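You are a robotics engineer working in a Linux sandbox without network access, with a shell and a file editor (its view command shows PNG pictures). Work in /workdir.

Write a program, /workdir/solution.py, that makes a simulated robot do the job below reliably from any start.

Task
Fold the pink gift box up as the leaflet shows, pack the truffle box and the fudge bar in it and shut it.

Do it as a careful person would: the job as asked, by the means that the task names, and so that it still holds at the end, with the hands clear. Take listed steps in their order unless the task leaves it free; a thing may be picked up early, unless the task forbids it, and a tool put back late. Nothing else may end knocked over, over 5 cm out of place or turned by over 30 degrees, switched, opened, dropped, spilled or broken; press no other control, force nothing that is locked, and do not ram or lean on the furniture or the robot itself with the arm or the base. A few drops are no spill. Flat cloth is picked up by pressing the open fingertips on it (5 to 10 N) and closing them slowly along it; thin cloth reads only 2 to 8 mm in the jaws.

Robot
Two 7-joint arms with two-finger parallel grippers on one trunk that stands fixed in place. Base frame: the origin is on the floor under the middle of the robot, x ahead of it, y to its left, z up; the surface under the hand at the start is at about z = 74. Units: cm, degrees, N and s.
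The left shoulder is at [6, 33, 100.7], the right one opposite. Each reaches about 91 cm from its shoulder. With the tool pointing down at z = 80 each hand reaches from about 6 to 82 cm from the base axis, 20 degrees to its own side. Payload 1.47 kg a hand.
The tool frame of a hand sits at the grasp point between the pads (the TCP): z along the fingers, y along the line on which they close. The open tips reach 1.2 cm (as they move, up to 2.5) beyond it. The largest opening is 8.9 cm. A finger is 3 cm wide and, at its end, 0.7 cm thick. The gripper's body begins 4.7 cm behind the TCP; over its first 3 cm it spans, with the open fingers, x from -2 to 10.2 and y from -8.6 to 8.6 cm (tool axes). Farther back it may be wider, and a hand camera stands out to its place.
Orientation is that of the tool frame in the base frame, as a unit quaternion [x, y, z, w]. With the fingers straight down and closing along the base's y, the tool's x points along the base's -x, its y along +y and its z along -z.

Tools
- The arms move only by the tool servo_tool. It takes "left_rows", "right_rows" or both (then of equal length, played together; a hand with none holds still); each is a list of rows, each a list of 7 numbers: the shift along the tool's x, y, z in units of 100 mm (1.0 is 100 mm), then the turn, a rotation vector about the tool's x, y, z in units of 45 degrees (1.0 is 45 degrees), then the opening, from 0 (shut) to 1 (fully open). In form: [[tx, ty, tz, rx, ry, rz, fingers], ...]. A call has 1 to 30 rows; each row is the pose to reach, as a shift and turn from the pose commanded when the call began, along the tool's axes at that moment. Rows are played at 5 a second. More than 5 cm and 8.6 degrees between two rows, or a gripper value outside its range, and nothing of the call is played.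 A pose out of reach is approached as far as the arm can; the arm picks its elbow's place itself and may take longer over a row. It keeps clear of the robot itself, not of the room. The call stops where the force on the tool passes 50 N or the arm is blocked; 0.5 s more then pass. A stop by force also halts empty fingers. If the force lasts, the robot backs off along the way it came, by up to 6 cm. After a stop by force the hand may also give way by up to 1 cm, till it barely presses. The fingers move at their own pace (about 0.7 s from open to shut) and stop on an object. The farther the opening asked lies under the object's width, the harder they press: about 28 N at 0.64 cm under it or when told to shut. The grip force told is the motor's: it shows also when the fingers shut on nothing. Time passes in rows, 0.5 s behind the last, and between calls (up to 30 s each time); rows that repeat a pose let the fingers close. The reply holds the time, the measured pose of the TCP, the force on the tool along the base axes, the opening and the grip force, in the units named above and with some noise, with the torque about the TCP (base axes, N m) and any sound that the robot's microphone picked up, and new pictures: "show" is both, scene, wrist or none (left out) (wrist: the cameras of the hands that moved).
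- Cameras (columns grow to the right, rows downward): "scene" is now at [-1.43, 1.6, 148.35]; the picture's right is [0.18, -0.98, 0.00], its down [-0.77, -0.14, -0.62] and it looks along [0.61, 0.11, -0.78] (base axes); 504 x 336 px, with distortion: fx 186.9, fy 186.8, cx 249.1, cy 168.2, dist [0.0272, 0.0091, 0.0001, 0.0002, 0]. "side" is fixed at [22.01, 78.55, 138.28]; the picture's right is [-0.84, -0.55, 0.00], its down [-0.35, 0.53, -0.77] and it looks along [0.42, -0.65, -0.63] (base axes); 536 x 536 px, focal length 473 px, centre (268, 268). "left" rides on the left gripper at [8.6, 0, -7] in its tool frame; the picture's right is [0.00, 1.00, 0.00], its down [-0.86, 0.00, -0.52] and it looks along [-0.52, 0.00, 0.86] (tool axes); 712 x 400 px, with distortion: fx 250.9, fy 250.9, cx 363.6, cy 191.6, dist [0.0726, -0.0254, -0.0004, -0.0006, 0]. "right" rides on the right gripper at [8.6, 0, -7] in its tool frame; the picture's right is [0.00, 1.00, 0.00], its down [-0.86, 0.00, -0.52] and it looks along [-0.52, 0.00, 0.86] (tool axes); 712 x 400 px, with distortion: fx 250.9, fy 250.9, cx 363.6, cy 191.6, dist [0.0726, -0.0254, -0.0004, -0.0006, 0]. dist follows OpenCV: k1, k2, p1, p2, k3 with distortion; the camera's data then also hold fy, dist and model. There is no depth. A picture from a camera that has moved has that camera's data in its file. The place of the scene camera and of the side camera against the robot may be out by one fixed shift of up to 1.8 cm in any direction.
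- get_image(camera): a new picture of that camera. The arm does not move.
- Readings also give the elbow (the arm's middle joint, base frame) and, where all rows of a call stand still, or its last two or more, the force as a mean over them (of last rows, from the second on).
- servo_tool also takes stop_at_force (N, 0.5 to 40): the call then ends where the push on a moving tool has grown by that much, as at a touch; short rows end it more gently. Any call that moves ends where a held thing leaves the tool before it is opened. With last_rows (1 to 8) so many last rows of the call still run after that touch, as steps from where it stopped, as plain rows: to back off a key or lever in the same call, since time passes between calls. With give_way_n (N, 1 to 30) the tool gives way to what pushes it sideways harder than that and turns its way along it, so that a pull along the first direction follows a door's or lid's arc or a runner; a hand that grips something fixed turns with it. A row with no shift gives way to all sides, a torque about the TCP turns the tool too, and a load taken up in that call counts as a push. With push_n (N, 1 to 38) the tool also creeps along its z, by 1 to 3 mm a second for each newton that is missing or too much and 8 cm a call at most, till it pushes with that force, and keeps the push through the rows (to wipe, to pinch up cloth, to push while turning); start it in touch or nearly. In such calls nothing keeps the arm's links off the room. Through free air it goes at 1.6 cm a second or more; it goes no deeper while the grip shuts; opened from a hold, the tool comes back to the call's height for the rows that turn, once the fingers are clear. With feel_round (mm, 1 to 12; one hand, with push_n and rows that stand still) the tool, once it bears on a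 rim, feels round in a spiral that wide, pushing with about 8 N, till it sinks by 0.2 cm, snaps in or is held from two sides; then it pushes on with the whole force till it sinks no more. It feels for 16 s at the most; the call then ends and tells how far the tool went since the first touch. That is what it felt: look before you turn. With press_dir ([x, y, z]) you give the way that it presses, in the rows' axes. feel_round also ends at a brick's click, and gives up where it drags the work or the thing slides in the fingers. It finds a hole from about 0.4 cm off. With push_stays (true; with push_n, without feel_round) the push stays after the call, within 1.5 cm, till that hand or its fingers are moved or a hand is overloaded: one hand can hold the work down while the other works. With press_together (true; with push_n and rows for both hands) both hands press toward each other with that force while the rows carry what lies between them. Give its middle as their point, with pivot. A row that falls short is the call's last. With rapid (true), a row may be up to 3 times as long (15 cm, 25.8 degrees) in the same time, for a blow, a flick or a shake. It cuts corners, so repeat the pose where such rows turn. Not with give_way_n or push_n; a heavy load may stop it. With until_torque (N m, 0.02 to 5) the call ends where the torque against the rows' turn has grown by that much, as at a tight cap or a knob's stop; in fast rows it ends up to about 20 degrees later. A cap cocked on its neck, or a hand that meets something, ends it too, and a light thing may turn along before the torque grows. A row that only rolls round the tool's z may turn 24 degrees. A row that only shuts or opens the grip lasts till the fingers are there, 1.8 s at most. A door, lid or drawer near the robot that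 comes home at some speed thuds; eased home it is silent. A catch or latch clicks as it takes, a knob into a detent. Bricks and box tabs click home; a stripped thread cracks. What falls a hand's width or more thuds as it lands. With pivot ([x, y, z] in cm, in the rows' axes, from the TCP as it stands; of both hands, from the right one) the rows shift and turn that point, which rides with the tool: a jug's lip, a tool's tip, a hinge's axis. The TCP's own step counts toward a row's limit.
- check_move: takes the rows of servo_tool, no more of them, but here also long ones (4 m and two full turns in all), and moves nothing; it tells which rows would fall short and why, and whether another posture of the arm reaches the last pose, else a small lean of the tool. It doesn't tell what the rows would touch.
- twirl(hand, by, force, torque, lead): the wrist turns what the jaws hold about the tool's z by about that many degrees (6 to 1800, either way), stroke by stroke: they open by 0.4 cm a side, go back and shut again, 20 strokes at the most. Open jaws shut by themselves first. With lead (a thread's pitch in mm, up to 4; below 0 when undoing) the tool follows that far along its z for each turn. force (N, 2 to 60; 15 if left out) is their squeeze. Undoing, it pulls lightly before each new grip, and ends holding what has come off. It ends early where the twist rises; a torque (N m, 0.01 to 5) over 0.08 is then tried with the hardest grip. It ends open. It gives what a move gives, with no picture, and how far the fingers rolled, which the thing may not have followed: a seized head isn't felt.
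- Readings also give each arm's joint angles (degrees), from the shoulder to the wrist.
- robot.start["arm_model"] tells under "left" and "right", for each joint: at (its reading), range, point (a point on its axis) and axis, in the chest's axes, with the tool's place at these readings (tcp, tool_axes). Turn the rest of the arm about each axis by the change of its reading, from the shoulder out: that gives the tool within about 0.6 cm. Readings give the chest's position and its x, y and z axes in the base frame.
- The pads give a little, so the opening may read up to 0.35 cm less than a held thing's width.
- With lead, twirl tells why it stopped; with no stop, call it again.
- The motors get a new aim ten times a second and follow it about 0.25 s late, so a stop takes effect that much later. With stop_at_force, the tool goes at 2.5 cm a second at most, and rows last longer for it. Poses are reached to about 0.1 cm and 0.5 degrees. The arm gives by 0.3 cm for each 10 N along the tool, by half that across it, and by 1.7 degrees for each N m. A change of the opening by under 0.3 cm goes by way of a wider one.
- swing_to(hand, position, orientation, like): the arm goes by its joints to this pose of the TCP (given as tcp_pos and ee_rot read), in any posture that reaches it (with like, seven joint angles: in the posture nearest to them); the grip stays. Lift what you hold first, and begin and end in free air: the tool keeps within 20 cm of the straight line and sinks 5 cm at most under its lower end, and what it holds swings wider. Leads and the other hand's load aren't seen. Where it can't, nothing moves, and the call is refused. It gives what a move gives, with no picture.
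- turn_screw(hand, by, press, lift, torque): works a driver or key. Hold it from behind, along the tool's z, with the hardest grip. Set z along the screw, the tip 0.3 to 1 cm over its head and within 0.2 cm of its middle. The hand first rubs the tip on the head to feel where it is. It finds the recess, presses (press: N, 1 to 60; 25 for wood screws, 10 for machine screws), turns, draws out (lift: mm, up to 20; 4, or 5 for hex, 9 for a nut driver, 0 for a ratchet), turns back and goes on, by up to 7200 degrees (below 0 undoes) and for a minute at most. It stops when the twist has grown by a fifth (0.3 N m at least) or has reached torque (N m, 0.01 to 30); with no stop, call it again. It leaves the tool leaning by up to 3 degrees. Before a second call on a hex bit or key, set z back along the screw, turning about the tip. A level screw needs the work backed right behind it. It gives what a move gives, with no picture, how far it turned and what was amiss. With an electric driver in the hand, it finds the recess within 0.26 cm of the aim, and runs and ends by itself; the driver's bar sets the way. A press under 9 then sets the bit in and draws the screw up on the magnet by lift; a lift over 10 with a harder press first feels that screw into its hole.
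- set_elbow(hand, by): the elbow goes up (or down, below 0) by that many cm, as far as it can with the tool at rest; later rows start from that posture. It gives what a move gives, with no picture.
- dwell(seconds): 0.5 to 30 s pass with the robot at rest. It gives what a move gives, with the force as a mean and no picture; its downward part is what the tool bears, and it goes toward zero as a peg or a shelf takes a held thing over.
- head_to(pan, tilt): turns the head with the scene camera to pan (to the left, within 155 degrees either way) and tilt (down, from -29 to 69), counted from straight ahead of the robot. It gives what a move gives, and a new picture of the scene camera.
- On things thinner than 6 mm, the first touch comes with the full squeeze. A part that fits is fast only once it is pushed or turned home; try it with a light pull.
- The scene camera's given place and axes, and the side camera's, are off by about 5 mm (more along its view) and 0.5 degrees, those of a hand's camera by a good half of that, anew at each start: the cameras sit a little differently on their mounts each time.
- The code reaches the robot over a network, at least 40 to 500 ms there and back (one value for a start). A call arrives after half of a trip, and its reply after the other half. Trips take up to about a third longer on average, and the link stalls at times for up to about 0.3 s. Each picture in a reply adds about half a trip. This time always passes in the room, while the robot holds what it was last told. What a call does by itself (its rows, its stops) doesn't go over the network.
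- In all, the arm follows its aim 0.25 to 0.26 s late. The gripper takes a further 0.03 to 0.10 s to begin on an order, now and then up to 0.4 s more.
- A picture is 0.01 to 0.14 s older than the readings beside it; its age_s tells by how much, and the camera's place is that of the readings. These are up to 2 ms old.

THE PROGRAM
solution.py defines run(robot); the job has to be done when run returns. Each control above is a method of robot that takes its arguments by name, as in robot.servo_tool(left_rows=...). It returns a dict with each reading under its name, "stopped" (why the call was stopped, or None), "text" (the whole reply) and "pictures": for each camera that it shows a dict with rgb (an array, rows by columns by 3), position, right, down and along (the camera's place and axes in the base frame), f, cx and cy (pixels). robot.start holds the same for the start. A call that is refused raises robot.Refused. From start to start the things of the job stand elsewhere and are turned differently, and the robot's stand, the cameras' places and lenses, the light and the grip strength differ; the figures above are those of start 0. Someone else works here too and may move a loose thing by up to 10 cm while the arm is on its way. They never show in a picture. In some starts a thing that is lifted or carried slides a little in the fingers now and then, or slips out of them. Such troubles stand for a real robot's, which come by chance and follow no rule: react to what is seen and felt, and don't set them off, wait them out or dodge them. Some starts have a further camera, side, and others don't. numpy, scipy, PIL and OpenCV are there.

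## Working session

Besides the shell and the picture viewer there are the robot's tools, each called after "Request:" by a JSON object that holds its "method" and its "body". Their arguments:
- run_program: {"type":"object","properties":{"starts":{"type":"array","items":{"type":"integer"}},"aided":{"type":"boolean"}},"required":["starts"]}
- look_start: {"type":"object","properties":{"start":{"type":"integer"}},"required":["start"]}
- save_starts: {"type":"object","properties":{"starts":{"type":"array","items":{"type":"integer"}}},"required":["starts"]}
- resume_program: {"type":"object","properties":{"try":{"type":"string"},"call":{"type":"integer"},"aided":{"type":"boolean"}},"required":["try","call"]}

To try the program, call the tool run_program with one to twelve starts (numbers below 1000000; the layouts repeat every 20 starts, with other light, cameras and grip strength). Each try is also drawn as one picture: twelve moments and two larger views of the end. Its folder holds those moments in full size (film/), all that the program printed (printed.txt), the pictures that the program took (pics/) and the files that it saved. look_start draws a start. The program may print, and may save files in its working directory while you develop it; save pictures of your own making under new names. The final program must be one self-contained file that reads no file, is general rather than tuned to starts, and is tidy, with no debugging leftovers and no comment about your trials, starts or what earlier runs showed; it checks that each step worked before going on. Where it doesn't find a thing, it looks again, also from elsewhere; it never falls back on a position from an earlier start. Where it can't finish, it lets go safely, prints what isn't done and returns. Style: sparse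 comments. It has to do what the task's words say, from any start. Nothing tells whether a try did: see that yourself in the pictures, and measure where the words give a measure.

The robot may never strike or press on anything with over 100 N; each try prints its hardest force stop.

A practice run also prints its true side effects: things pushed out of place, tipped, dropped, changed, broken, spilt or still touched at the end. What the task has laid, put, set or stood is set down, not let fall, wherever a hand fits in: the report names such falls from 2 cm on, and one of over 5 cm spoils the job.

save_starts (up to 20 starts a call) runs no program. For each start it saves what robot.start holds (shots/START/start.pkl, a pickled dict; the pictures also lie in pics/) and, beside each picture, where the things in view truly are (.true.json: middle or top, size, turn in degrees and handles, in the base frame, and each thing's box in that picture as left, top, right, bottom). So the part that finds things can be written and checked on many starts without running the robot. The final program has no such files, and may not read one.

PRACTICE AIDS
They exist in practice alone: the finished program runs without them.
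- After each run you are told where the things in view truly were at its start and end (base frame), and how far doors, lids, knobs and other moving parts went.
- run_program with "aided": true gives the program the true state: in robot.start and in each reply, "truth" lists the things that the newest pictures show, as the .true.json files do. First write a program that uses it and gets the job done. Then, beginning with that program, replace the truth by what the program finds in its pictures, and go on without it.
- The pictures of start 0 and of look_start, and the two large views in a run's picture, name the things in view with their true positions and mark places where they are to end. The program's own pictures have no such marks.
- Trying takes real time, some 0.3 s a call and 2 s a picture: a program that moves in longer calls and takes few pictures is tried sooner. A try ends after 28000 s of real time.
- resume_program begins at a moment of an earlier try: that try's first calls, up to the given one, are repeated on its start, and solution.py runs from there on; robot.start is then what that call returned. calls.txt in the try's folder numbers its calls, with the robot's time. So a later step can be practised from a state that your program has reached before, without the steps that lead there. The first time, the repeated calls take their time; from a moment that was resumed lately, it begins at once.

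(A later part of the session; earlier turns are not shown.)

```bash
cd /workdir/dev; cat walls.py sides.py table.py pack.py lid.py
```

```text
MIDDLE = np.array([0.0, 5.5, 0.0])


DRAG_PAIRS = [((-14, 0), (14, 0)), ((-13.5, 9.6), (13.5, -9.6)), ((-13.5, -9.6), (13.5, 9.6)), ((0, 28.5), (0, -9.5)),
              ((-12.3, 20.5), (13.5, -9.6)), ((12.3, 20.5), (-13.5, -9.6))]
RIM = np.concatenate([np.linspace(a, b, 5) for *_, shape in PANELS.values() for a, b in zip(shape, np.roll(shape, 1, 0))])


def plan_drag(J, goal):
    """The pair of panels and the way that bring the flat blank nearest to its goal in one stroke."""
    box, best = J.box, (np.inf,)
    need = (goal.yaw - box.yaw + 180) % 360 - 180
    s = np.linspace(0, 1, 13)
    for pair in DRAG_PAIRS + [p[::-1] for p in DRAG_PAIRS]:
        d = box.R @ flat(np.subtract(*pair), 0)
        line = np.degrees(np.arctan2(d[1], d[0]))
        if not 35 <= line <= 145:
            continue
        for share, dx, dy, bulge in product((1, 0.6), (0, -4, 3), (0, 6, 12), (0, 6, 12)):
            turn = share * np.clip(need, 33 - line, 147 - line)
            end = goal.at(MIDDLE) + [dx, dy, 0]
            way = []
            for k in s:
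                centre = box.at(MIDDLE) * (1 - k) + end * k + np.array([dx / 2, bulge, 0]) * np.sin(np.pi * k)
                way.append(Box(*(centre - rot(UP, box.yaw + k * turn) @ MIDDLE), box.yaw + k * turn))
            room = np.array([J.table.room(b.at(flat(RIM))) for b in way])
            tips = np.array([b.at(flat(pair)) for b in way])
            far = np.linalg.norm(tips[..., :2] - [J.arms.chain[h].shoulder[:2] for h in HANDS], axis=-1)
            cost = (abs(need - turn) / 4 + np.hypot(dx, dy) + 0.1 * bulge + 0.05 * max(far.max(), 70)
                    + 30 * max(0, min(2.5, room[0]) - room.min()) + 30 * max(0, J.table.edge + 3 - tips[..., 0].min())
                    + 5 * max(0, far.max() - 79) + 5 * max(0, 27 - far.min()))
            best = min(best, (cost, pair, way), key=lambda c: c[0])
    log("drag", round(best[0], 1), best[1], np.round(best[2][-1].o, 1), round(best[2][-1].yaw))
    return best[1:]


def drag(J, pair, way):
    arms = J.arms
    facing = {h: unit(arms.chain[h].shoulder[:2] * [1, 2.2] - way[6].at(flat(p))[:2]) for h, p in zip(HANDS, pair)}
    facing = {h: [0.6 * f[0], SIGN[h] * -0.8] for h, f in facing.items()}

    def poses(box, z=0.0):
        return {h: finger_at(box.at(flat(p, CARD + z)), leaning(facing[h], 28), x=-PAD_HALF) for h, p in zip(HANDS, pair)}

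    for h, q in poses(way[0], 12).items():
        arms.swing(h, q)
    arms.go(poses(way[0], 1))
    arms.go(poses(way[0]), cm=0.5)
    J.press(HANDS, 7.0)
    sunk = {h: arms.aim[h].p - q.p for h, q in poses(way[0]).items()}
    arms.go({h: [poses(b)[h].moved(sunk[h]) for b in way + way[-1:] * 2] for h in HANDS}, cm=1.5)
    log("slid", {h: np.round(arms.mean_force(h), 1).tolist() for h in HANDS})
    arms.go(poses(way[-1], 0.5), cm=0.4)
    arms.go(poses(way[-1], 14))


def place_blank(J):
    goal = J.table.first_place()
    for _ in range(6):
        off = J.box.o - goal.o
        if abs((J.box.yaw + 180) % 360 - 180) < 8 and abs(off[0]) < 1.8 and -2 < off[1] < 3:
            return
        drag(J, *plan_drag(J, goal))
        J.see("slid")
        log(np.round(J.box.o, 1), round(J.box.yaw, 1))


def lift_flap(J, hand, name, length, top, holding, **options):
    J.hover(OTHER[hand], holding)
    J.hover(hand, scoop(J.box.crease(name), length, top, **options)[0])
    J.hold_down(OTHER[hand], holding)
    J.see("held")
    path = scoop(J.box.crease(name), length, top, **options)
    J.move(hand, [path[0].moved([0, 0, 1])])
    J.move(hand, path + [path[-1]] * 3)
    J.see("scooped", force=hand)
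    J.move(hand, [ramp(J.box.crease(name), a, length, 35, d) for a, d in ((55, 1.5), (42, 1.5), (32, 1.0), (32, -1.5))], cm=2)
    J.let_up(OTHER[hand])
    J.see("lifted " + name)


def bend_front(J):
    J.hold_down("left", standing(-4.5, 4.0, leaning([0, 1], 45)), 18)
    J.see("held")
    crease = J.box.crease("front")
    path = [ramp(crease, 30, WALL, 35, d) for d in (-1, 1.0)] + [ramp(crease, a, WALL, 35, 1.3) for a in (40, 50)]
    for a in steps(60, 171):
        point = crease.at(a, np.interp(a, [60, 100, 180], [5.0, 5.6, 4.4])) - crease.along(a + 90) * CARD / 2
        path.append(finger_at(point, leaning([0, -1], np.interp(a, [60, 110], [35, 3])), SCOOP_OPEN, x=PAD_HALF))
    J.move("right", path + [path[-1]] * 3)
    J.see("bent", force="right")
    J.move("right", path[:5:-2] + [path[6].moved([0, -4, 3])])
    J.let_up("left")
    J.see("front")


def bend_back(J, goal):
    holding = standing(-21, 1, leaning([-0.3, -1], 35))
    J.move("right", J.here("right").moved([0, -2, 10]))
    J.hover("right", holding)
    J.hold_down("right", holding, 16)
    J.see("held")
    crease = J.box.crease("back", (-4, HALF_V))
    first = J.box.angles["back"] - 6
    angles = steps(first, goal, 5)
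    path = [pushing(crease, a, np.interp(a, [70, 125], [16.5, 10]), leaning([0, 1], np.interp(a, [45, 110], [65, 30])), SCOOP_OPEN) for a in angles]
    away = path[0].moved(-11 * crease.along(first + 180))
    J.move("left", [away] + path + [path[-1]] * 3)
    J.see("bent", force="left")
    back = [q for q, a in zip(path, angles) if a > 62][::-2]
    J.move("left", back + [back[-1].moved([0, 6, 0])])
    J.let_up("right")
    J.see("back")


def astride(box, name, u, lean, w, r):
    """Fingers on both sides of an upright panel, leaning along it toward the nearer end."""
    crease = box.crease(name, (u, PANELS[name][1][1]))
    deg, side = box.angles.get(name, 0), np.array([np.sign(u), 0, 0])
    z = -(crease.along(deg) * np.cos(np.radians(lean)) + side * np.sin(np.radians(lean)))
    return finger_at(crease.at(deg, r), frame(z, x=-side), 0).but(w=w)


def ear_path(box, side, end, top=140):
    s, back = SIGN[side], end == "back"
    crease = box.crease(f"{side} {end} ear", (s * EAR_U, HALF_V + 2.7 if back else -HALF_V - 3.7))
    path = []
    for a in steps(-40 if back else -80, top, 12):
        swing = np.radians(np.interp(a, [40, 130], [0, 40]) if back else 0)
        lean = np.interp(a, [40, 130], [58, 42]) if back else np.interp(a, [-50, 20], [0, 22])
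        path.append((a, pushing(crease, a, 4.4, leaning([s * np.cos(swing), -np.sin(swing)], lean))))
    return path


def rolled(box, side, outer, inner):
    """The side wall with its outer part at one angle and its inner part pointing at another."""
    top = min((inner - outer) / 2, 90)
    return box.folded(**{side + " outer": outer, side + " top": top, side + " inner": inner - outer - top})


def one_finger(point, normal, R, w, finger, edges):
    """Pose in which one finger of the open hand touches a plane at a point, pressing along its normal."""
    outline = (PAD_HALF, 0, 0), (PAD_HALF, PAD_THICK, 0), (1.1, 1.35, -1.0)
    corners = np.array([(s * x, finger * (w / 2 + y), z) for x, y, z in outline for s in edges]) @ R.T
    lead = corners @ normal
    weight = np.exp((lead - lead.max()) / 0.15)
    contact = weight @ corners / weight.sum()
    return finger_at(np.asarray(point, float) - contact - normal * (lead.max() - contact @ normal), R, w)


def nutcracker(point, normal, R, back, back_normal, least=0.0, most=7.5, edges=(-1, 1)):
    """One finger presses at a point while the other reaches to the plane behind it."""
    finger = 1 if R[:, 1] @ back_normal > 0 else -1
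    w = most
    for _ in range(2):
        pose = one_finger(point, normal, R, w, finger, edges)
        tip = pose.p + R @ [0, -finger * w / 2, reach(w)]
        w = float(np.clip(w + (tip - back) @ back_normal / max(finger * R[:, 1] @ back_normal, 0.2), least, most))
    return one_finger(point, normal, R, w, finger, edges)


def lift_path(box, side, top=98):
    """From below a side flap that stands off the table, up to upright."""
    crease, length = box.crease(side + " outer"), SIDE_END - HALF_U
    path = [ramp(crease, a, length, 35, d, gap=0) for a, d in ((14, -1.5), (14, 1.4), (22, 1.7), (30, 2), (38, 2.2), (46, 2.3))]
    return path + [pushing(crease, a, 10.6, leaning(crease.out, 35)) for a in steps(55, top)]


def roll_path(box, side):
    s, path = SIGN[side], []
    wall = box.crease(side + " outer")

    def turned(b):
        return rot([0, s, 0], np.interp(b, [180, 215], [20, 0])) @ leaning([0, -1], 35)

    def contact(b):
        state = rolled(box, side, 92, b)
        normal = wall.along(b + 90)
        return state, state.crease(side + " inner", (s * 17.8, -1.6)).o + np.interp(b, [110, 140, 215, 240, 270], [3.7, 4.3, 4.6, 4.5, 3.5]) * wall.along(b) - normal * CARD / 2, normal

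    state, point, normal = contact(105)
    a, b = Pose(point, leaning(wall.out, 35), 0), Pose(point, turned(105), 0)
    path += [(state, touching(point, normal, a.towards(b, k).R)) for k in np.linspace(0, 1, 9)]
    for b in list(steps(105, 180, 11))[1:] + list(steps(180, 270, 7))[1:]:
        state, point, normal = contact(b)
        back = wall.at(90, 3) + np.interp(b, [140, 190], [1.5, -0.15]) * wall.out
        path.append((state, nutcracker(point, normal, turned(b), back, -wall.out, most=np.interp(b, [105, 150], [0, 7]), edges=(-1,))))
    return path


def take(J, hand, name, u, lean, **angles):
    """Grip the front wall or the tuck flap, set it to these angles and bear on it a little."""
    r, w = {"front": (3.4, 4.0), "lid": (9.0, 7.0)}[name]
    J.grip = lambda box, w=0.0: astride(box, name, u, lean, w, r)
    q = J.grip(J.box, w)
    J.hover(hand, q, 9, 2)
    J.move(hand, [q.moved(-7.5 * q.R[:, 2]), q, q, q.but(w=0), q.but(w=0)], cm=2.5)
    set_held(J, hand, **angles)
    log("took", hand, round(J.arms.last[hand + "_gripper_width"], 2), np.round(J.box.R.T @ J.arms.mean_force(hand), 1))


def set_held(J, hand, **angles):
    way = [J.box.folded(**{k: J.box.angles.get(k, 0) * (1 - s) + a * s for k, a in angles.items()}) for s in (0.25, 0.5, 0.75, 1, 1, 1)]
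    J.move(hand, [J.grip(b).moved([0, 0, -0.12]) for b in way], cm=1.5, deg=4)
    J.box = way[-1]


def leave(J, hand):
    q = J.here(hand).but(w=4.5)
    J.move(hand, [q] * 3)
    J.park(hand, 8, 3)


def carry(J, hand, goal):
    q = J.here(hand).moved([0, 0, 0.25])
    a = J.box
    turn = (goal.yaw - a.yaw + 180) % 360 - 180
    way = [Box(*(a.o + s * (goal.o - a.o)), a.yaw + s * turn, a.angles) for s in np.linspace(0, 1, 9)]
    J.arms.go({hand: [b.pose(q) for b in way] + [way[-1].pose(q.moved([0, 0, -0.25]))] * 2}, cm=2, deg=4)
    J.box = way[-1]


def fold_ear(J, side, end, top=140):
    path = [q for _, q in ear_path(J.box, side, end, top)]
    J.hover(side, path[0], 8, 2)
    J.move(side, path + path[-1:] * 3, cm=2.5)
    J.see("ear bent", force=side)
    J.move(side, path[-2:-int(top / 23) - 3:-1], cm=3)
    J.park(side, 7, 3)
    J.see(side + " " + end + " ear")


def raise_side(J, side, top=97):
    crease, length = J.box.crease(side + " outer"), TAB_END - HALF_U
    path = scoop(crease, length, top, lift=1.3, over=0.45, gap=6.0)
    J.hover(side, path[0], 0, 6)
    J.move(side, [path[0].moved([0, 0, 1])])
    J.move(side, path + path[-1:] * 3)
    J.see("raised", force=side)
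    J.move(side, path[-2:-6:-1] + [ramp(crease, a, length, 35, d, gap=6.0) for a, d in ((55, 1.5), (42, 1.5), (36, 1.0), (36, -2))], cm=3)
    J.park(side, 3, 3)
    J.see(side + " side")


def roll_side(J, side, **held):
    path = lift_path(J.box, side)
    J.hover(side, path[0].moved([2 * SIGN[side], 0, 0]), 4, 3)
    J.move(side, [path[0].moved([2 * SIGN[side], 0, 1])] + path + path[-1:] * 2, cm=2.5)
    J.see("lifted", force=side)
    if J.box.angles[side + " outer"] < 75:
        raise Stop("side not up")
    set_held(J, OTHER[side], **held)
    path = [q for _, q in roll_path(J.box, side)]
    J.move(side, path[:9] + path[8:9] * 2, cm=2.5)
    for i, j in ((9, 18), (18, 24), (24, 26), (26, 28), (28, 30)):
        J.move(side, path[i:j] + path[i:j][-1:] * 2, cm=2.5)
        J.see("rolled %d w%.2f" % (j, J.arms.last[side + "_gripper_width"]), force=side)
        if np.linalg.norm(J.arms.mean_force(side)) > 25:
            raise Stop("jammed")
    for w, z in ((0, 0.2), (1.3, 0.2), (0, 0.2), (0, -0.2), (0, -0.6), (1.6, -0.6)):
        J.move(side, [path[-1].but(w=w).moved([0, 0, z])] * 4)
        J.see("pinched %.2f" % J.arms.last[side + "_gripper_width"], force=side)
    J.move(side, [path[-1].but(w=4)] * 3)
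    J.park(side, 7, 2)
    J.see(side + " rolled")
    if J.box.angles[side + " outer"] < 80:
        raise Stop("not latched")


class Table:
    """The near edge, the foot of the leaflet's stand and the slab's outline."""

    def __init__(self, edge, stand, slab):
        self.edge, self.stand, self.slab = edge, stand, slab

    def room(self, points):
        x, y, yaw = self.slab
        d = np.abs((points[:, :2] - [x, y]) @ rot(UP, yaw)[:2, :2]) - [6.5, 12.5]
        slab = np.where(d.max(1) > 0, np.linalg.norm(np.maximum(d, 0), axis=1), d.max(1))
        return min(slab.min(), self.stand - points[:, 0].max())

    def first_place(self):
        for y in np.arange(5.0, 45.0):
            box = Box(self.edge + 24.5, y, 74.0, 0)
            if self.room(box.at(flat(np.r_[RIM, [(-4, -19), (4, -19)]]))) > 3:
                break
        return box


SWEET = np.array([10.5, 4.4, 1.8])
SWEET_LEAN = 28


def on_sweet(foot, toward, w=SWEET[1]):
    """Fingers astride a sweet whose underside has its middle at foot, leaning along it."""
    toward = unit([*toward[:2], 0])
    return finger_at(foot + 0.7 * toward + 0.25 * UP, leaning(toward, SWEET_LEAN), SWEET[1], x=-PAD_HALF).but(w=w)


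def choose_grip(J, foot, yaw, goal):
    best = (np.inf,)
    for hand, turn in product(HANDS, (0, 180)):
        pose = on_sweet(foot, rot(UP, yaw + turn)[:, 0], 7.0)
        found = [J.arms.chain[hand].posture(q) for q in (pose, pose.moved(10 * UP), goal)]
        cost = sum(10 * miss + cost + max(0, 0.9 - q[3]) for q, miss, cost in found) + (hand == "left")
        best = min(best, (cost, hand, pose), key=lambda c: c[0])
    return best[1:]


def turn_round(shoulder, a, b):
    """From one pose to another of the same lean, turning the way the wrist allows."""
    def outward(q):
        return np.degrees(np.arctan2(*(q.p - shoulder)[1::-1]))

    def heading(q):
        return (np.degrees(np.arctan2(q.R[1, 0], q.R[0, 0])) - outward(q) + 180) % 360 - 180

    turn = heading(b) + outward(b) - heading(a) - outward(a)
    return [a.but(p=a.p + s * (b.p - a.p), R=rot(UP, s * turn) @ a.R) for s in np.linspace(0, 1, 7)]


def pack(J, foot, yaw, u):
    arms = J.arms
    goal = J.box.pose(on_sweet(np.array([u, 0.3, CARD]), [0, -1], 0))
    hand, pose = choose_grip(J, foot, yaw, goal)
    log("pack", hand, np.round(pose.p, 1))
    arms.swing(hand, pose.moved(12 * UP))
    empty = arms.mean_force(hand)
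    arms.go({hand: [pose.moved(2.5 * UP), pose, pose, pose.but(w=0), pose.but(w=0)]}, cm=3)
    log("width", arms.last[hand + "_gripper_width"], arms.mean_force(hand))
    lifted = pose.but(w=0).moved(7.5 * UP)
    way = [goal.moved(J.box.R @ d) for d in ((24 - u, -5, 8.5), (0, -3, 8.5), (0, 0, 8), (0, 0, 1.0))]
    if not arms.go({hand: turn_round(arms.chain[hand].shoulder, lifted, way[0]) + way + way[-1:]}, cm=3, carrying=True):
        raise Stop("carry")
    arms.go({hand: goal.moved(-0.4 * UP)}, cm=0.25, stop_at_force=3, carrying=True)
    log("set", np.round(arms.pose(hand).p - goal.p, 2), arms.force(hand))
    q = arms.aim[hand].but(w=5.2)
    arms.go({hand: [q, q, q.moved(7 * UP)]}, cm=2.5)
    return hand


def on_wing(box, side, w=0.0, tilt=17):
    """Fingers astride a wing's upper edge."""
    crease = box.crease(side + " wing", (SIGN[side] * LID_U, LID_V + 8.7))
    out, up = crease.along(box.angles.get(side + " wing", 0)), box.crease("lid").along(box.angles.get("lid", 0))
    z = -(up * np.cos(np.radians(tilt)) + out * np.sin(np.radians(tilt)))
    return finger_at(crease.o + 3.1 * out, frame(z, x=-out)).but(w=w)


def on_tuck(box, side, w=0.0):
    """Fingers astride the tuck flap's end."""
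    crease = box.crease("tuck", (SIGN[side] * 6.0, TUCK_V))
    deg = box.angles.get("tuck", 0)
    return finger_at(crease.at(deg, 3.8), frame([-SIGN[side], 0, 0], x=-crease.along(deg))).but(w=w)


def on_lid(box, side, r=5.8, u=2.5):
    crease = box.crease("lid", (SIGN[side] * u, LID_V))
    return pushing(crease, box.angles["lid"], r, rot([0, SIGN[side], 0], 15) @ leaning([0, -1], -8))


def beside(side, w):
    return Pose([22 * SIGN[side], -1, 17], rot([0, SIGN[side], 0], 10) @ leaning([0, -1], 5), w)


def off_wing(q, side):
    """Out from below the lid to beside the box."""
    q = q.but(w=2.4)
    clear = q.moved(-3.2 * q.R[:, 2])
    return [q, q, clear, Pose(clear.p + [7.5 * SIGN[side], 0, 1], rot([1, 0, 0], -10) @ q.R, 2.4), beside(side, 2.4)]


def at_tuck(box):
    crease = box.crease("tuck", (1.0, TUCK_V))
    return pushing(crease, box.angles["tuck"], min(4.2, crease.o[2] - 8.5), leaning([0.15, -1], 42))


def backstop(box, gap=0.0):
    """Open fingers behind the top of the back wall."""
    R = rot([0, 1, 0], -35) @ leaning([0, -1], -14)
    return finger_at(box.crease("back").at(box.angles["back"], 4.5) + [0, CARD / 2 + gap, 0], R, 3.6, x=-PAD_HALF)


def steering(box, r, lean, w=5.0):
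    """The front fingertip on the tuck flap, the rear one over the lid."""
    crease, deg = box.crease("tuck"), box.angles["tuck"]
    R, normal = rot([1, 0, 0], lean) @ frame(-UP, x=[-1, 0, 0]), crease.along(deg + 90)
    sunk = max(0.0, -PAD_THICK * R[:, 1] @ normal)
    return finger_at(crease.at(deg, r) - normal * (CARD / 2 + sunk), R, w, y=-w / 2)


TUCKING = [(51, 46, 3.6, 28), (53, 60, 3.6, 28), (55, 72, 3.6, 28), (56, 82, 3.6, 28), (57, 92, 3.6, 28), (58, 102, 3.6, 28),
           (60, 110, 3.6, 28), (64, 112, 3.6, 28), (69, 109, 3.4, 26), (74, 104, 2.4, 17), (79, 99, 1.4, 8)]
```

```bash
cd /workdir/dev; cat e14.py e15.py aid.py
```

```text
def state(J, tag, cams=("left", "right", "scene"), keep=False):
    box = J.box
    J.see(tag, cams)
    seen = J.box
    if not keep:
        J.box = box
    log("     ", " ".join("%s=%.0f" % (SHORT[k], seen.angles[k]) for k in ("front", "back", "lid", "tuck", "left wing", "right wing")),
        [(round(J.arms.last[h + "_gripper_width"], 2), np.round(J.box.R.T @ J.arms.mean_force(h), 1).tolist()) for h in HANDS],
        [np.round(J.arms.joints(h)).astype(int).tolist() for h in HANDS])


def both(J, paths, **options):
    if not J.arms.go({h: [J.box.pose(q) for q in path] for h, path in paths.items()}, **options):
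        raise Stop("held up")


def fold_wings(J):
    box = J.box

    def held(hand, lid, wing):
        return on_wing(box.folded(lid=lid, back=np.interp(lid, [0, 15], [box.angles["back"], 89]), **{hand + " wing": wing}), hand)

    first = {h: held(h, 0, 0).but(w=3.0) for h in HANDS}
    both(J, {h: [q.moved(-5 * q.R[:, 2] + [6 * SIGN[h], 0, 0]), q.moved(-5 * q.R[:, 2])] for h, q in first.items()})
    both(J, {h: [q, q] + [q.but(w=0)] * 3 for h, q in first.items()}, cm=2)
    both(J, {h: [held(h, 0, a) for a in steps(0, 98)] for h in HANDS})
    state(J, "wings")
    both(J, {h: [held(h, a, 98) for a in steps(0, 20, 5)] for h in HANDS})
    state(J, "wings")
    both(J, {h: [held(h, a, w) for a, w in ((25, 96), (29, 92), (32, 89))] for h in HANDS})
    state(J, "wings")
    J.move("left", off_wing(J.here("left"), "left"))
    state(J, "left off")
    J.move("right", [held("right", a, 89) for a in steps(32, 56, 5)] + [held("right", 56, 89)] * 2)
    state(J, "further")
    J.move("right", [held("right", a, 88) for a in steps(56, 37, 5)] + off_wing(held("right", 37, 88), "right"))
    state(J, "off", keep=True)


def bend_tuck(J):
    box = J.box
    hold = on_lid(box, "left")
    n = box.crease("lid").along(box.angles["lid"] - 90)
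    J.move("left", [hold.moved([-8, 5, 8]), hold.moved(2 * n + [0, 0, 3]), hold.moved(1.0 * n), hold.moved(0.5 * n), hold.moved(0.1 * n)])
    grip = on_tuck(box, "right", 4.0)
    J.move("right", [grip.moved([9, 0, 0]), grip.moved([4, 0, 0]), grip, grip, grip.but(w=0), grip.but(w=0)])
    state(J, "tuck gripped")
    if J.arms.last["right_gripper_width"] < 0.15:
        raise Stop("no tuck")
    for a, b in ((0, 45), (45, 95)):
        path = [on_tuck(box.folded(tuck=t), "right") for t in steps(a, b)]
        J.move("right", path + path[-1:] * 2)
        state(J, "tuck")
    path = [on_tuck(box.folded(tuck=t), "right") for t in steps(95, 52)]
    J.move("right", path + [path[-1].but(w=2.0)] * 2 + [path[-1].but(w=2.0).moved([8, 0, 0]), beside("right", 0)])
    state(J, "tuck left", keep=True)


def shut(J):
    box = J.box
    lid, tuck = box.angles["lid"], box.angles["tuck"]
    first = at_tuck(box.folded(tuck=tuck - 8))
    J.move("right", [first.moved([10, -4, 5]), first.moved([0, -1, 3]), first], cm=3.5)

    def follow(states):
        way = [box.folded(lid=a, tuck=t) for a, t in states + states[-1:] * 2]
        both(J, {"left": [on_lid(b, "left") for b in way], "right": [at_tuck(b) for b in way]}, cm=1.2)

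    for part in ([(lid, tuck), (41, 62), (48, 72)], [(52, 85), (55, 100)], [(57, 110), (59, 116), (63, 116)], [(66, 114), (68, 111), (70, 108)]):
        follow(part)
        state(J, "tucking %d %d" % part[-1])
    q = J.here("right")
    J.move("right", [q.moved([0, -1.5, 0.5]), q.moved([0, -4, 2]), q.moved([10, -5, 6]), beside("right", 0)], cm=3)
    J.park("right", 0, 0)
    state(J, "entered")
    for a, b in ((70, 82), (82, 88), (88, 91), (91, 94)):
        path = [on_lid(box.folded(lid=a), "left") for a in steps(a, b, 3)]
        J.move("left", path + path[-1:] * 3)
        state(J, "shutting")
        if J.arms.mean_force("left")[2] > 22:
            break
    q = J.here("left")
    J.move("left", [q.moved([0, 0, z]) for z in (0.3, 0.6, 1, 2, 4, 8)] + [beside("left", 0)])
    J.park("left", 0, 0)
    state(J, "end")
    J.arms.robot.dwell(seconds=20)
    state(J, "later")


@guarded
def run(J):
    take(J, "right", "front", 4, 20, front=89)
    carry(J, "right", Box(50, 14, 74, -74))
    leave(J, "right")
    J.see("carried", ("left", "right", "scene"))
    fold_wings(J)
    bend_tuck(J)
    shut(J)


def state(J, tag, cams=("left", "right", "scene"), keep=False):
    box = J.box
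    J.see(tag, cams)
    seen = J.box
    if not keep:
        J.box = box
    log("     ", " ".join("%s=%.0f" % (SHORT[k], seen.angles[k]) for k in ("front", "back", "lid", "tuck", "left wing", "right wing")),
        [(round(J.arms.last[h + "_gripper_width"], 2), np.round(J.box.R.T @ J.arms.mean_force(h), 1).tolist()) for h in HANDS],
        J.arms.last.get("heard", ""))


def bend_tuck(J):
    box = J.box
    stop = backstop(box)
    J.move("left", [stop.moved([-19, 3, 8]), stop.moved([-3, 3, 4]), stop.moved([0, 1, 0]), stop, stop])
    grip = on_tuck(box, "right", 4.0)
    J.move("right", [grip.moved([9, 0, 0]), grip.moved([4, 0, 0]), grip, grip, grip.but(w=0), grip.but(w=0)])
    state(J, "tuck gripped")
    if J.arms.last["right_gripper_width"] < 0.15:
        raise Stop("no tuck")
    path = [on_tuck(box.folded(tuck=t), "right") for t in steps(0, 95)]
    J.move("right", path + path[-1:] * 2)
    state(J, "tuck")
    lid = box.angles["lid"]
    path = [on_tuck(box.folded(lid=lid + s * (68 - lid), tuck=95 - 43 * s), "right") for s in np.linspace(0, 1, 8)]
    J.move("right", path + path[-1:] * 2)
    state(J, "lowered")
    path = [on_tuck(box.folded(lid=a, tuck=50), "right") for a in steps(68, 52, 4)]
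    J.move("right", path + [path[-1].but(w=2.0)] * 2 + [path[-1].but(w=2.0).moved([8, 0, 0]), beside("right", 7)])
    state(J, "tuck left")


def shut(J):
    box = J.box
    path = [steering(box.folded(lid=a, tuck=t), r, lean) for a, t, r, lean in TUCKING]
    J.move("right", [path[0].moved([18, 0, 6]), path[0].moved([0, 0, 4]), path[0].moved([0, 0, 1.5])] + path[:1] * 3, cm=3.5)
    state(J, "on")
    for i, j in ((1, 3), (3, 5), (5, 7), (7, 9), (9, 11)):
        J.move("right", path[i:j] + path[j - 1:j] * 2, cm=0.7)
        state(J, "tucking %d %d" % TUCKING[j - 1][:2])
    q = J.here("right")
    J.move("right", [q.but(w=7).moved(-q.R[:, 1] * np.sign(q.R[1, 1]))] * 3 + [q.but(w=7).moved([0, -1, 1]), q.but(w=7).moved([0, -2, 6]), q.but(w=0).moved([0, -2, 6]), q.but(w=0).moved([0, -1, 6])])
    state(J, "entered")
    for a, b in ((66, 82), (82, 87), (87, 89), (89, 91), (91, 93), (93, 95)):
        path = [pushing(box.crease("lid"), a, 10.0, rot([1, 0, 0], 12) @ frame(-UP, x=[-1, 0, 0])) for a in steps(a, b, 3)]
        J.move("right", path + path[-1:] * 3)
        heard = J.arms.last.get("heard")
        state(J, "shutting %d %s" % (b, heard))
        if J.arms.mean_force("right")[2] > 15:
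            break
    q = J.here("right")
    J.move("right", [q.moved([0, 0, z]) for z in (0.3, 0.6, 1, 2, 4, 8)] + [q.moved([18, -2, 10])])
    q = J.here("left")
    J.move("left", [q.moved([0, 1.5, 0]), q.moved([0, 3, 8]), q.moved([-19, 3, 10])])
    state(J, "end")
    J.arms.robot.dwell(seconds=20)
    state(J, "later")


@guarded
def run(J):
    shut(J)


import pickle
TRUE = {"front": "front wall", "back": "back wall", "lid": "lid", "tuck": "tuck flap"}
for _s in HANDS:
    TRUE.update({_s + " outer": _s + " outer wall", _s + " top": _s + " wall top", _s + " inner": _s + " inner wall",
                 _s + " front ear": _s + " front ear", _s + " back ear": _s + " back ear", _s + " wing": _s + " lid wing"})
SHORT = {k: "".join(w[0] for w in k.split()).capitalize() if " " in k else k for k in TRUE}


def with_model(start):
    if "arm_model" in start:
        return start
    return {**start, "arm_model": pickle.load(open("/workdir/shots/7/start.pkl", "rb"))["arm_model"]}


def log(*a):
    with open("log.txt", "a") as f:
        print(*a, file=f)


def things(r):
    t = r.get("truth") or []
    if isinstance(t, dict):
        t = t["things"]
    return {x["name"]: x for x in t}


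def true_box(T, old):
    n = "pink gift box"
    angles = dict(old.angles) if old else {}
    angles.update({k: T[n + " " + v]["now"] for k, v in TRUE.items() if n + " " + v in T})
    if n + " back wall" not in T and n + " lid" in T and n in T:
        p = Box(*T[n]["centre"][:2], 74.0, T[n]["yaw"]).local(T[n + " lid"]["pivot"])
        angles["back"] = np.degrees(np.arctan2(p[2] - 0.15, p[1] - HALF_V))
    model = Box(0, 0, 0, 0, angles)
    P, Q = [], []
    if n in T:
        P.append((0, 0)), Q.append(T[n]["centre"][:2])
    for k in ("front", "back", "lid", "tuck", "left outer", "right outer", "left top", "right top", "left inner", "right inner"):
        chain, seen = k, True
        while chain != "base":
            seen, chain = seen and n + " " + TRUE[chain] in T, PANELS[chain][0]
        if seen:
            P.append(model.crease(k).o[:2]), Q.append(T[n + " " + TRUE[k]]["pivot"][:2])
    if len(P) < 3:
        return Box(*old.o, old.yaw, angles) if n not in T else Box(*T[n]["centre"][:2], 74.0, T[n]["yaw"], angles)
    P, Q = np.array(P, float), np.array(Q, float)
    a, b = P - P.mean(0), Q - Q.mean(0)
    yaw = np.degrees(np.arctan2((a[:, 0] * b[:, 1] - a[:, 1] * b[:, 0]).sum(), (a * b).sum()))
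    o = Q.mean(0) - rot(UP, yaw)[:2, :2] @ P.mean(0)
    return Box(o[0], o[1], 74.0, yaw, angles)


def _see(J, tag="", cams=("left", "right"), force=None):
    T = {}
    for c in cams:
        J.arms.look(c)
        T.update(things(J.arms.last_pic))
    old, J.box, J.T = J.box, true_box(T, J.box), T
    s = " ".join("%s=%.0f" % (SHORT[k], v) for k, v in J.box.angles.items() if abs(v - (old.angles.get(k, 0) if old else 0)) >= 1.2)
    if old is not None:
        d, t = old.local(J.box.o)[:2], J.box.yaw - old.yaw
        if np.abs(d).max() > 0.12 or abs(t) > 0.5:
            s += " moved %s %.1f" % (np.round(d, 1).tolist(), t)
    if "pink gift box" in T and T["pink gift box"]["tilt"]:
        s += " tilt %s" % T["pink gift box"]["tilt"]
    if force:
        s += " f%s" % np.round(J.box.R.T @ J.arms.mean_force(force), 1).tolist()
    log("%s [t=%.0f]" % (tag, J.arms.last["t"]), s)


Job.see = _see


def _trace(A, dense, i, j):
    skip = ("stops so far", "left joints allow", "right joints allow", "t:", "left_", "right_", "chest", "head pan", "time")
    notes = [l for l in A.last["text"].split("\n") if l.strip() and not l.startswith(skip) and "by as much as was asked" not in l]
    off = {h: round(float(np.linalg.norm(A.pose(h).p - v[j - 1].p)), 1) for h, v in dense.items()}
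    if notes or (max(off.values()) > 2.5 and not A.last["stopped"]):
        log("   !", off, " / ".join(notes)[:200])


Arms.trace = _trace


def aided_table(J, edge):
    J.see("start", ("left", "scene", "right"))
    s = J.T["marble slab"]
    J.table = Table(edge, edge + 54, (s["centre"][0], s["centre"][1], s["yaw"]))


def guarded(steps, known={"front": 85, "back": 60}):
    def run(robot):
        J = Job(robot)
        J.box = Box(50, 14, 74, -74, known)
        J.see("start", ("left", "scene", "right"))
        try:
            steps(J)
        except Stop as e:
            log("STOP", e)
    return run
```

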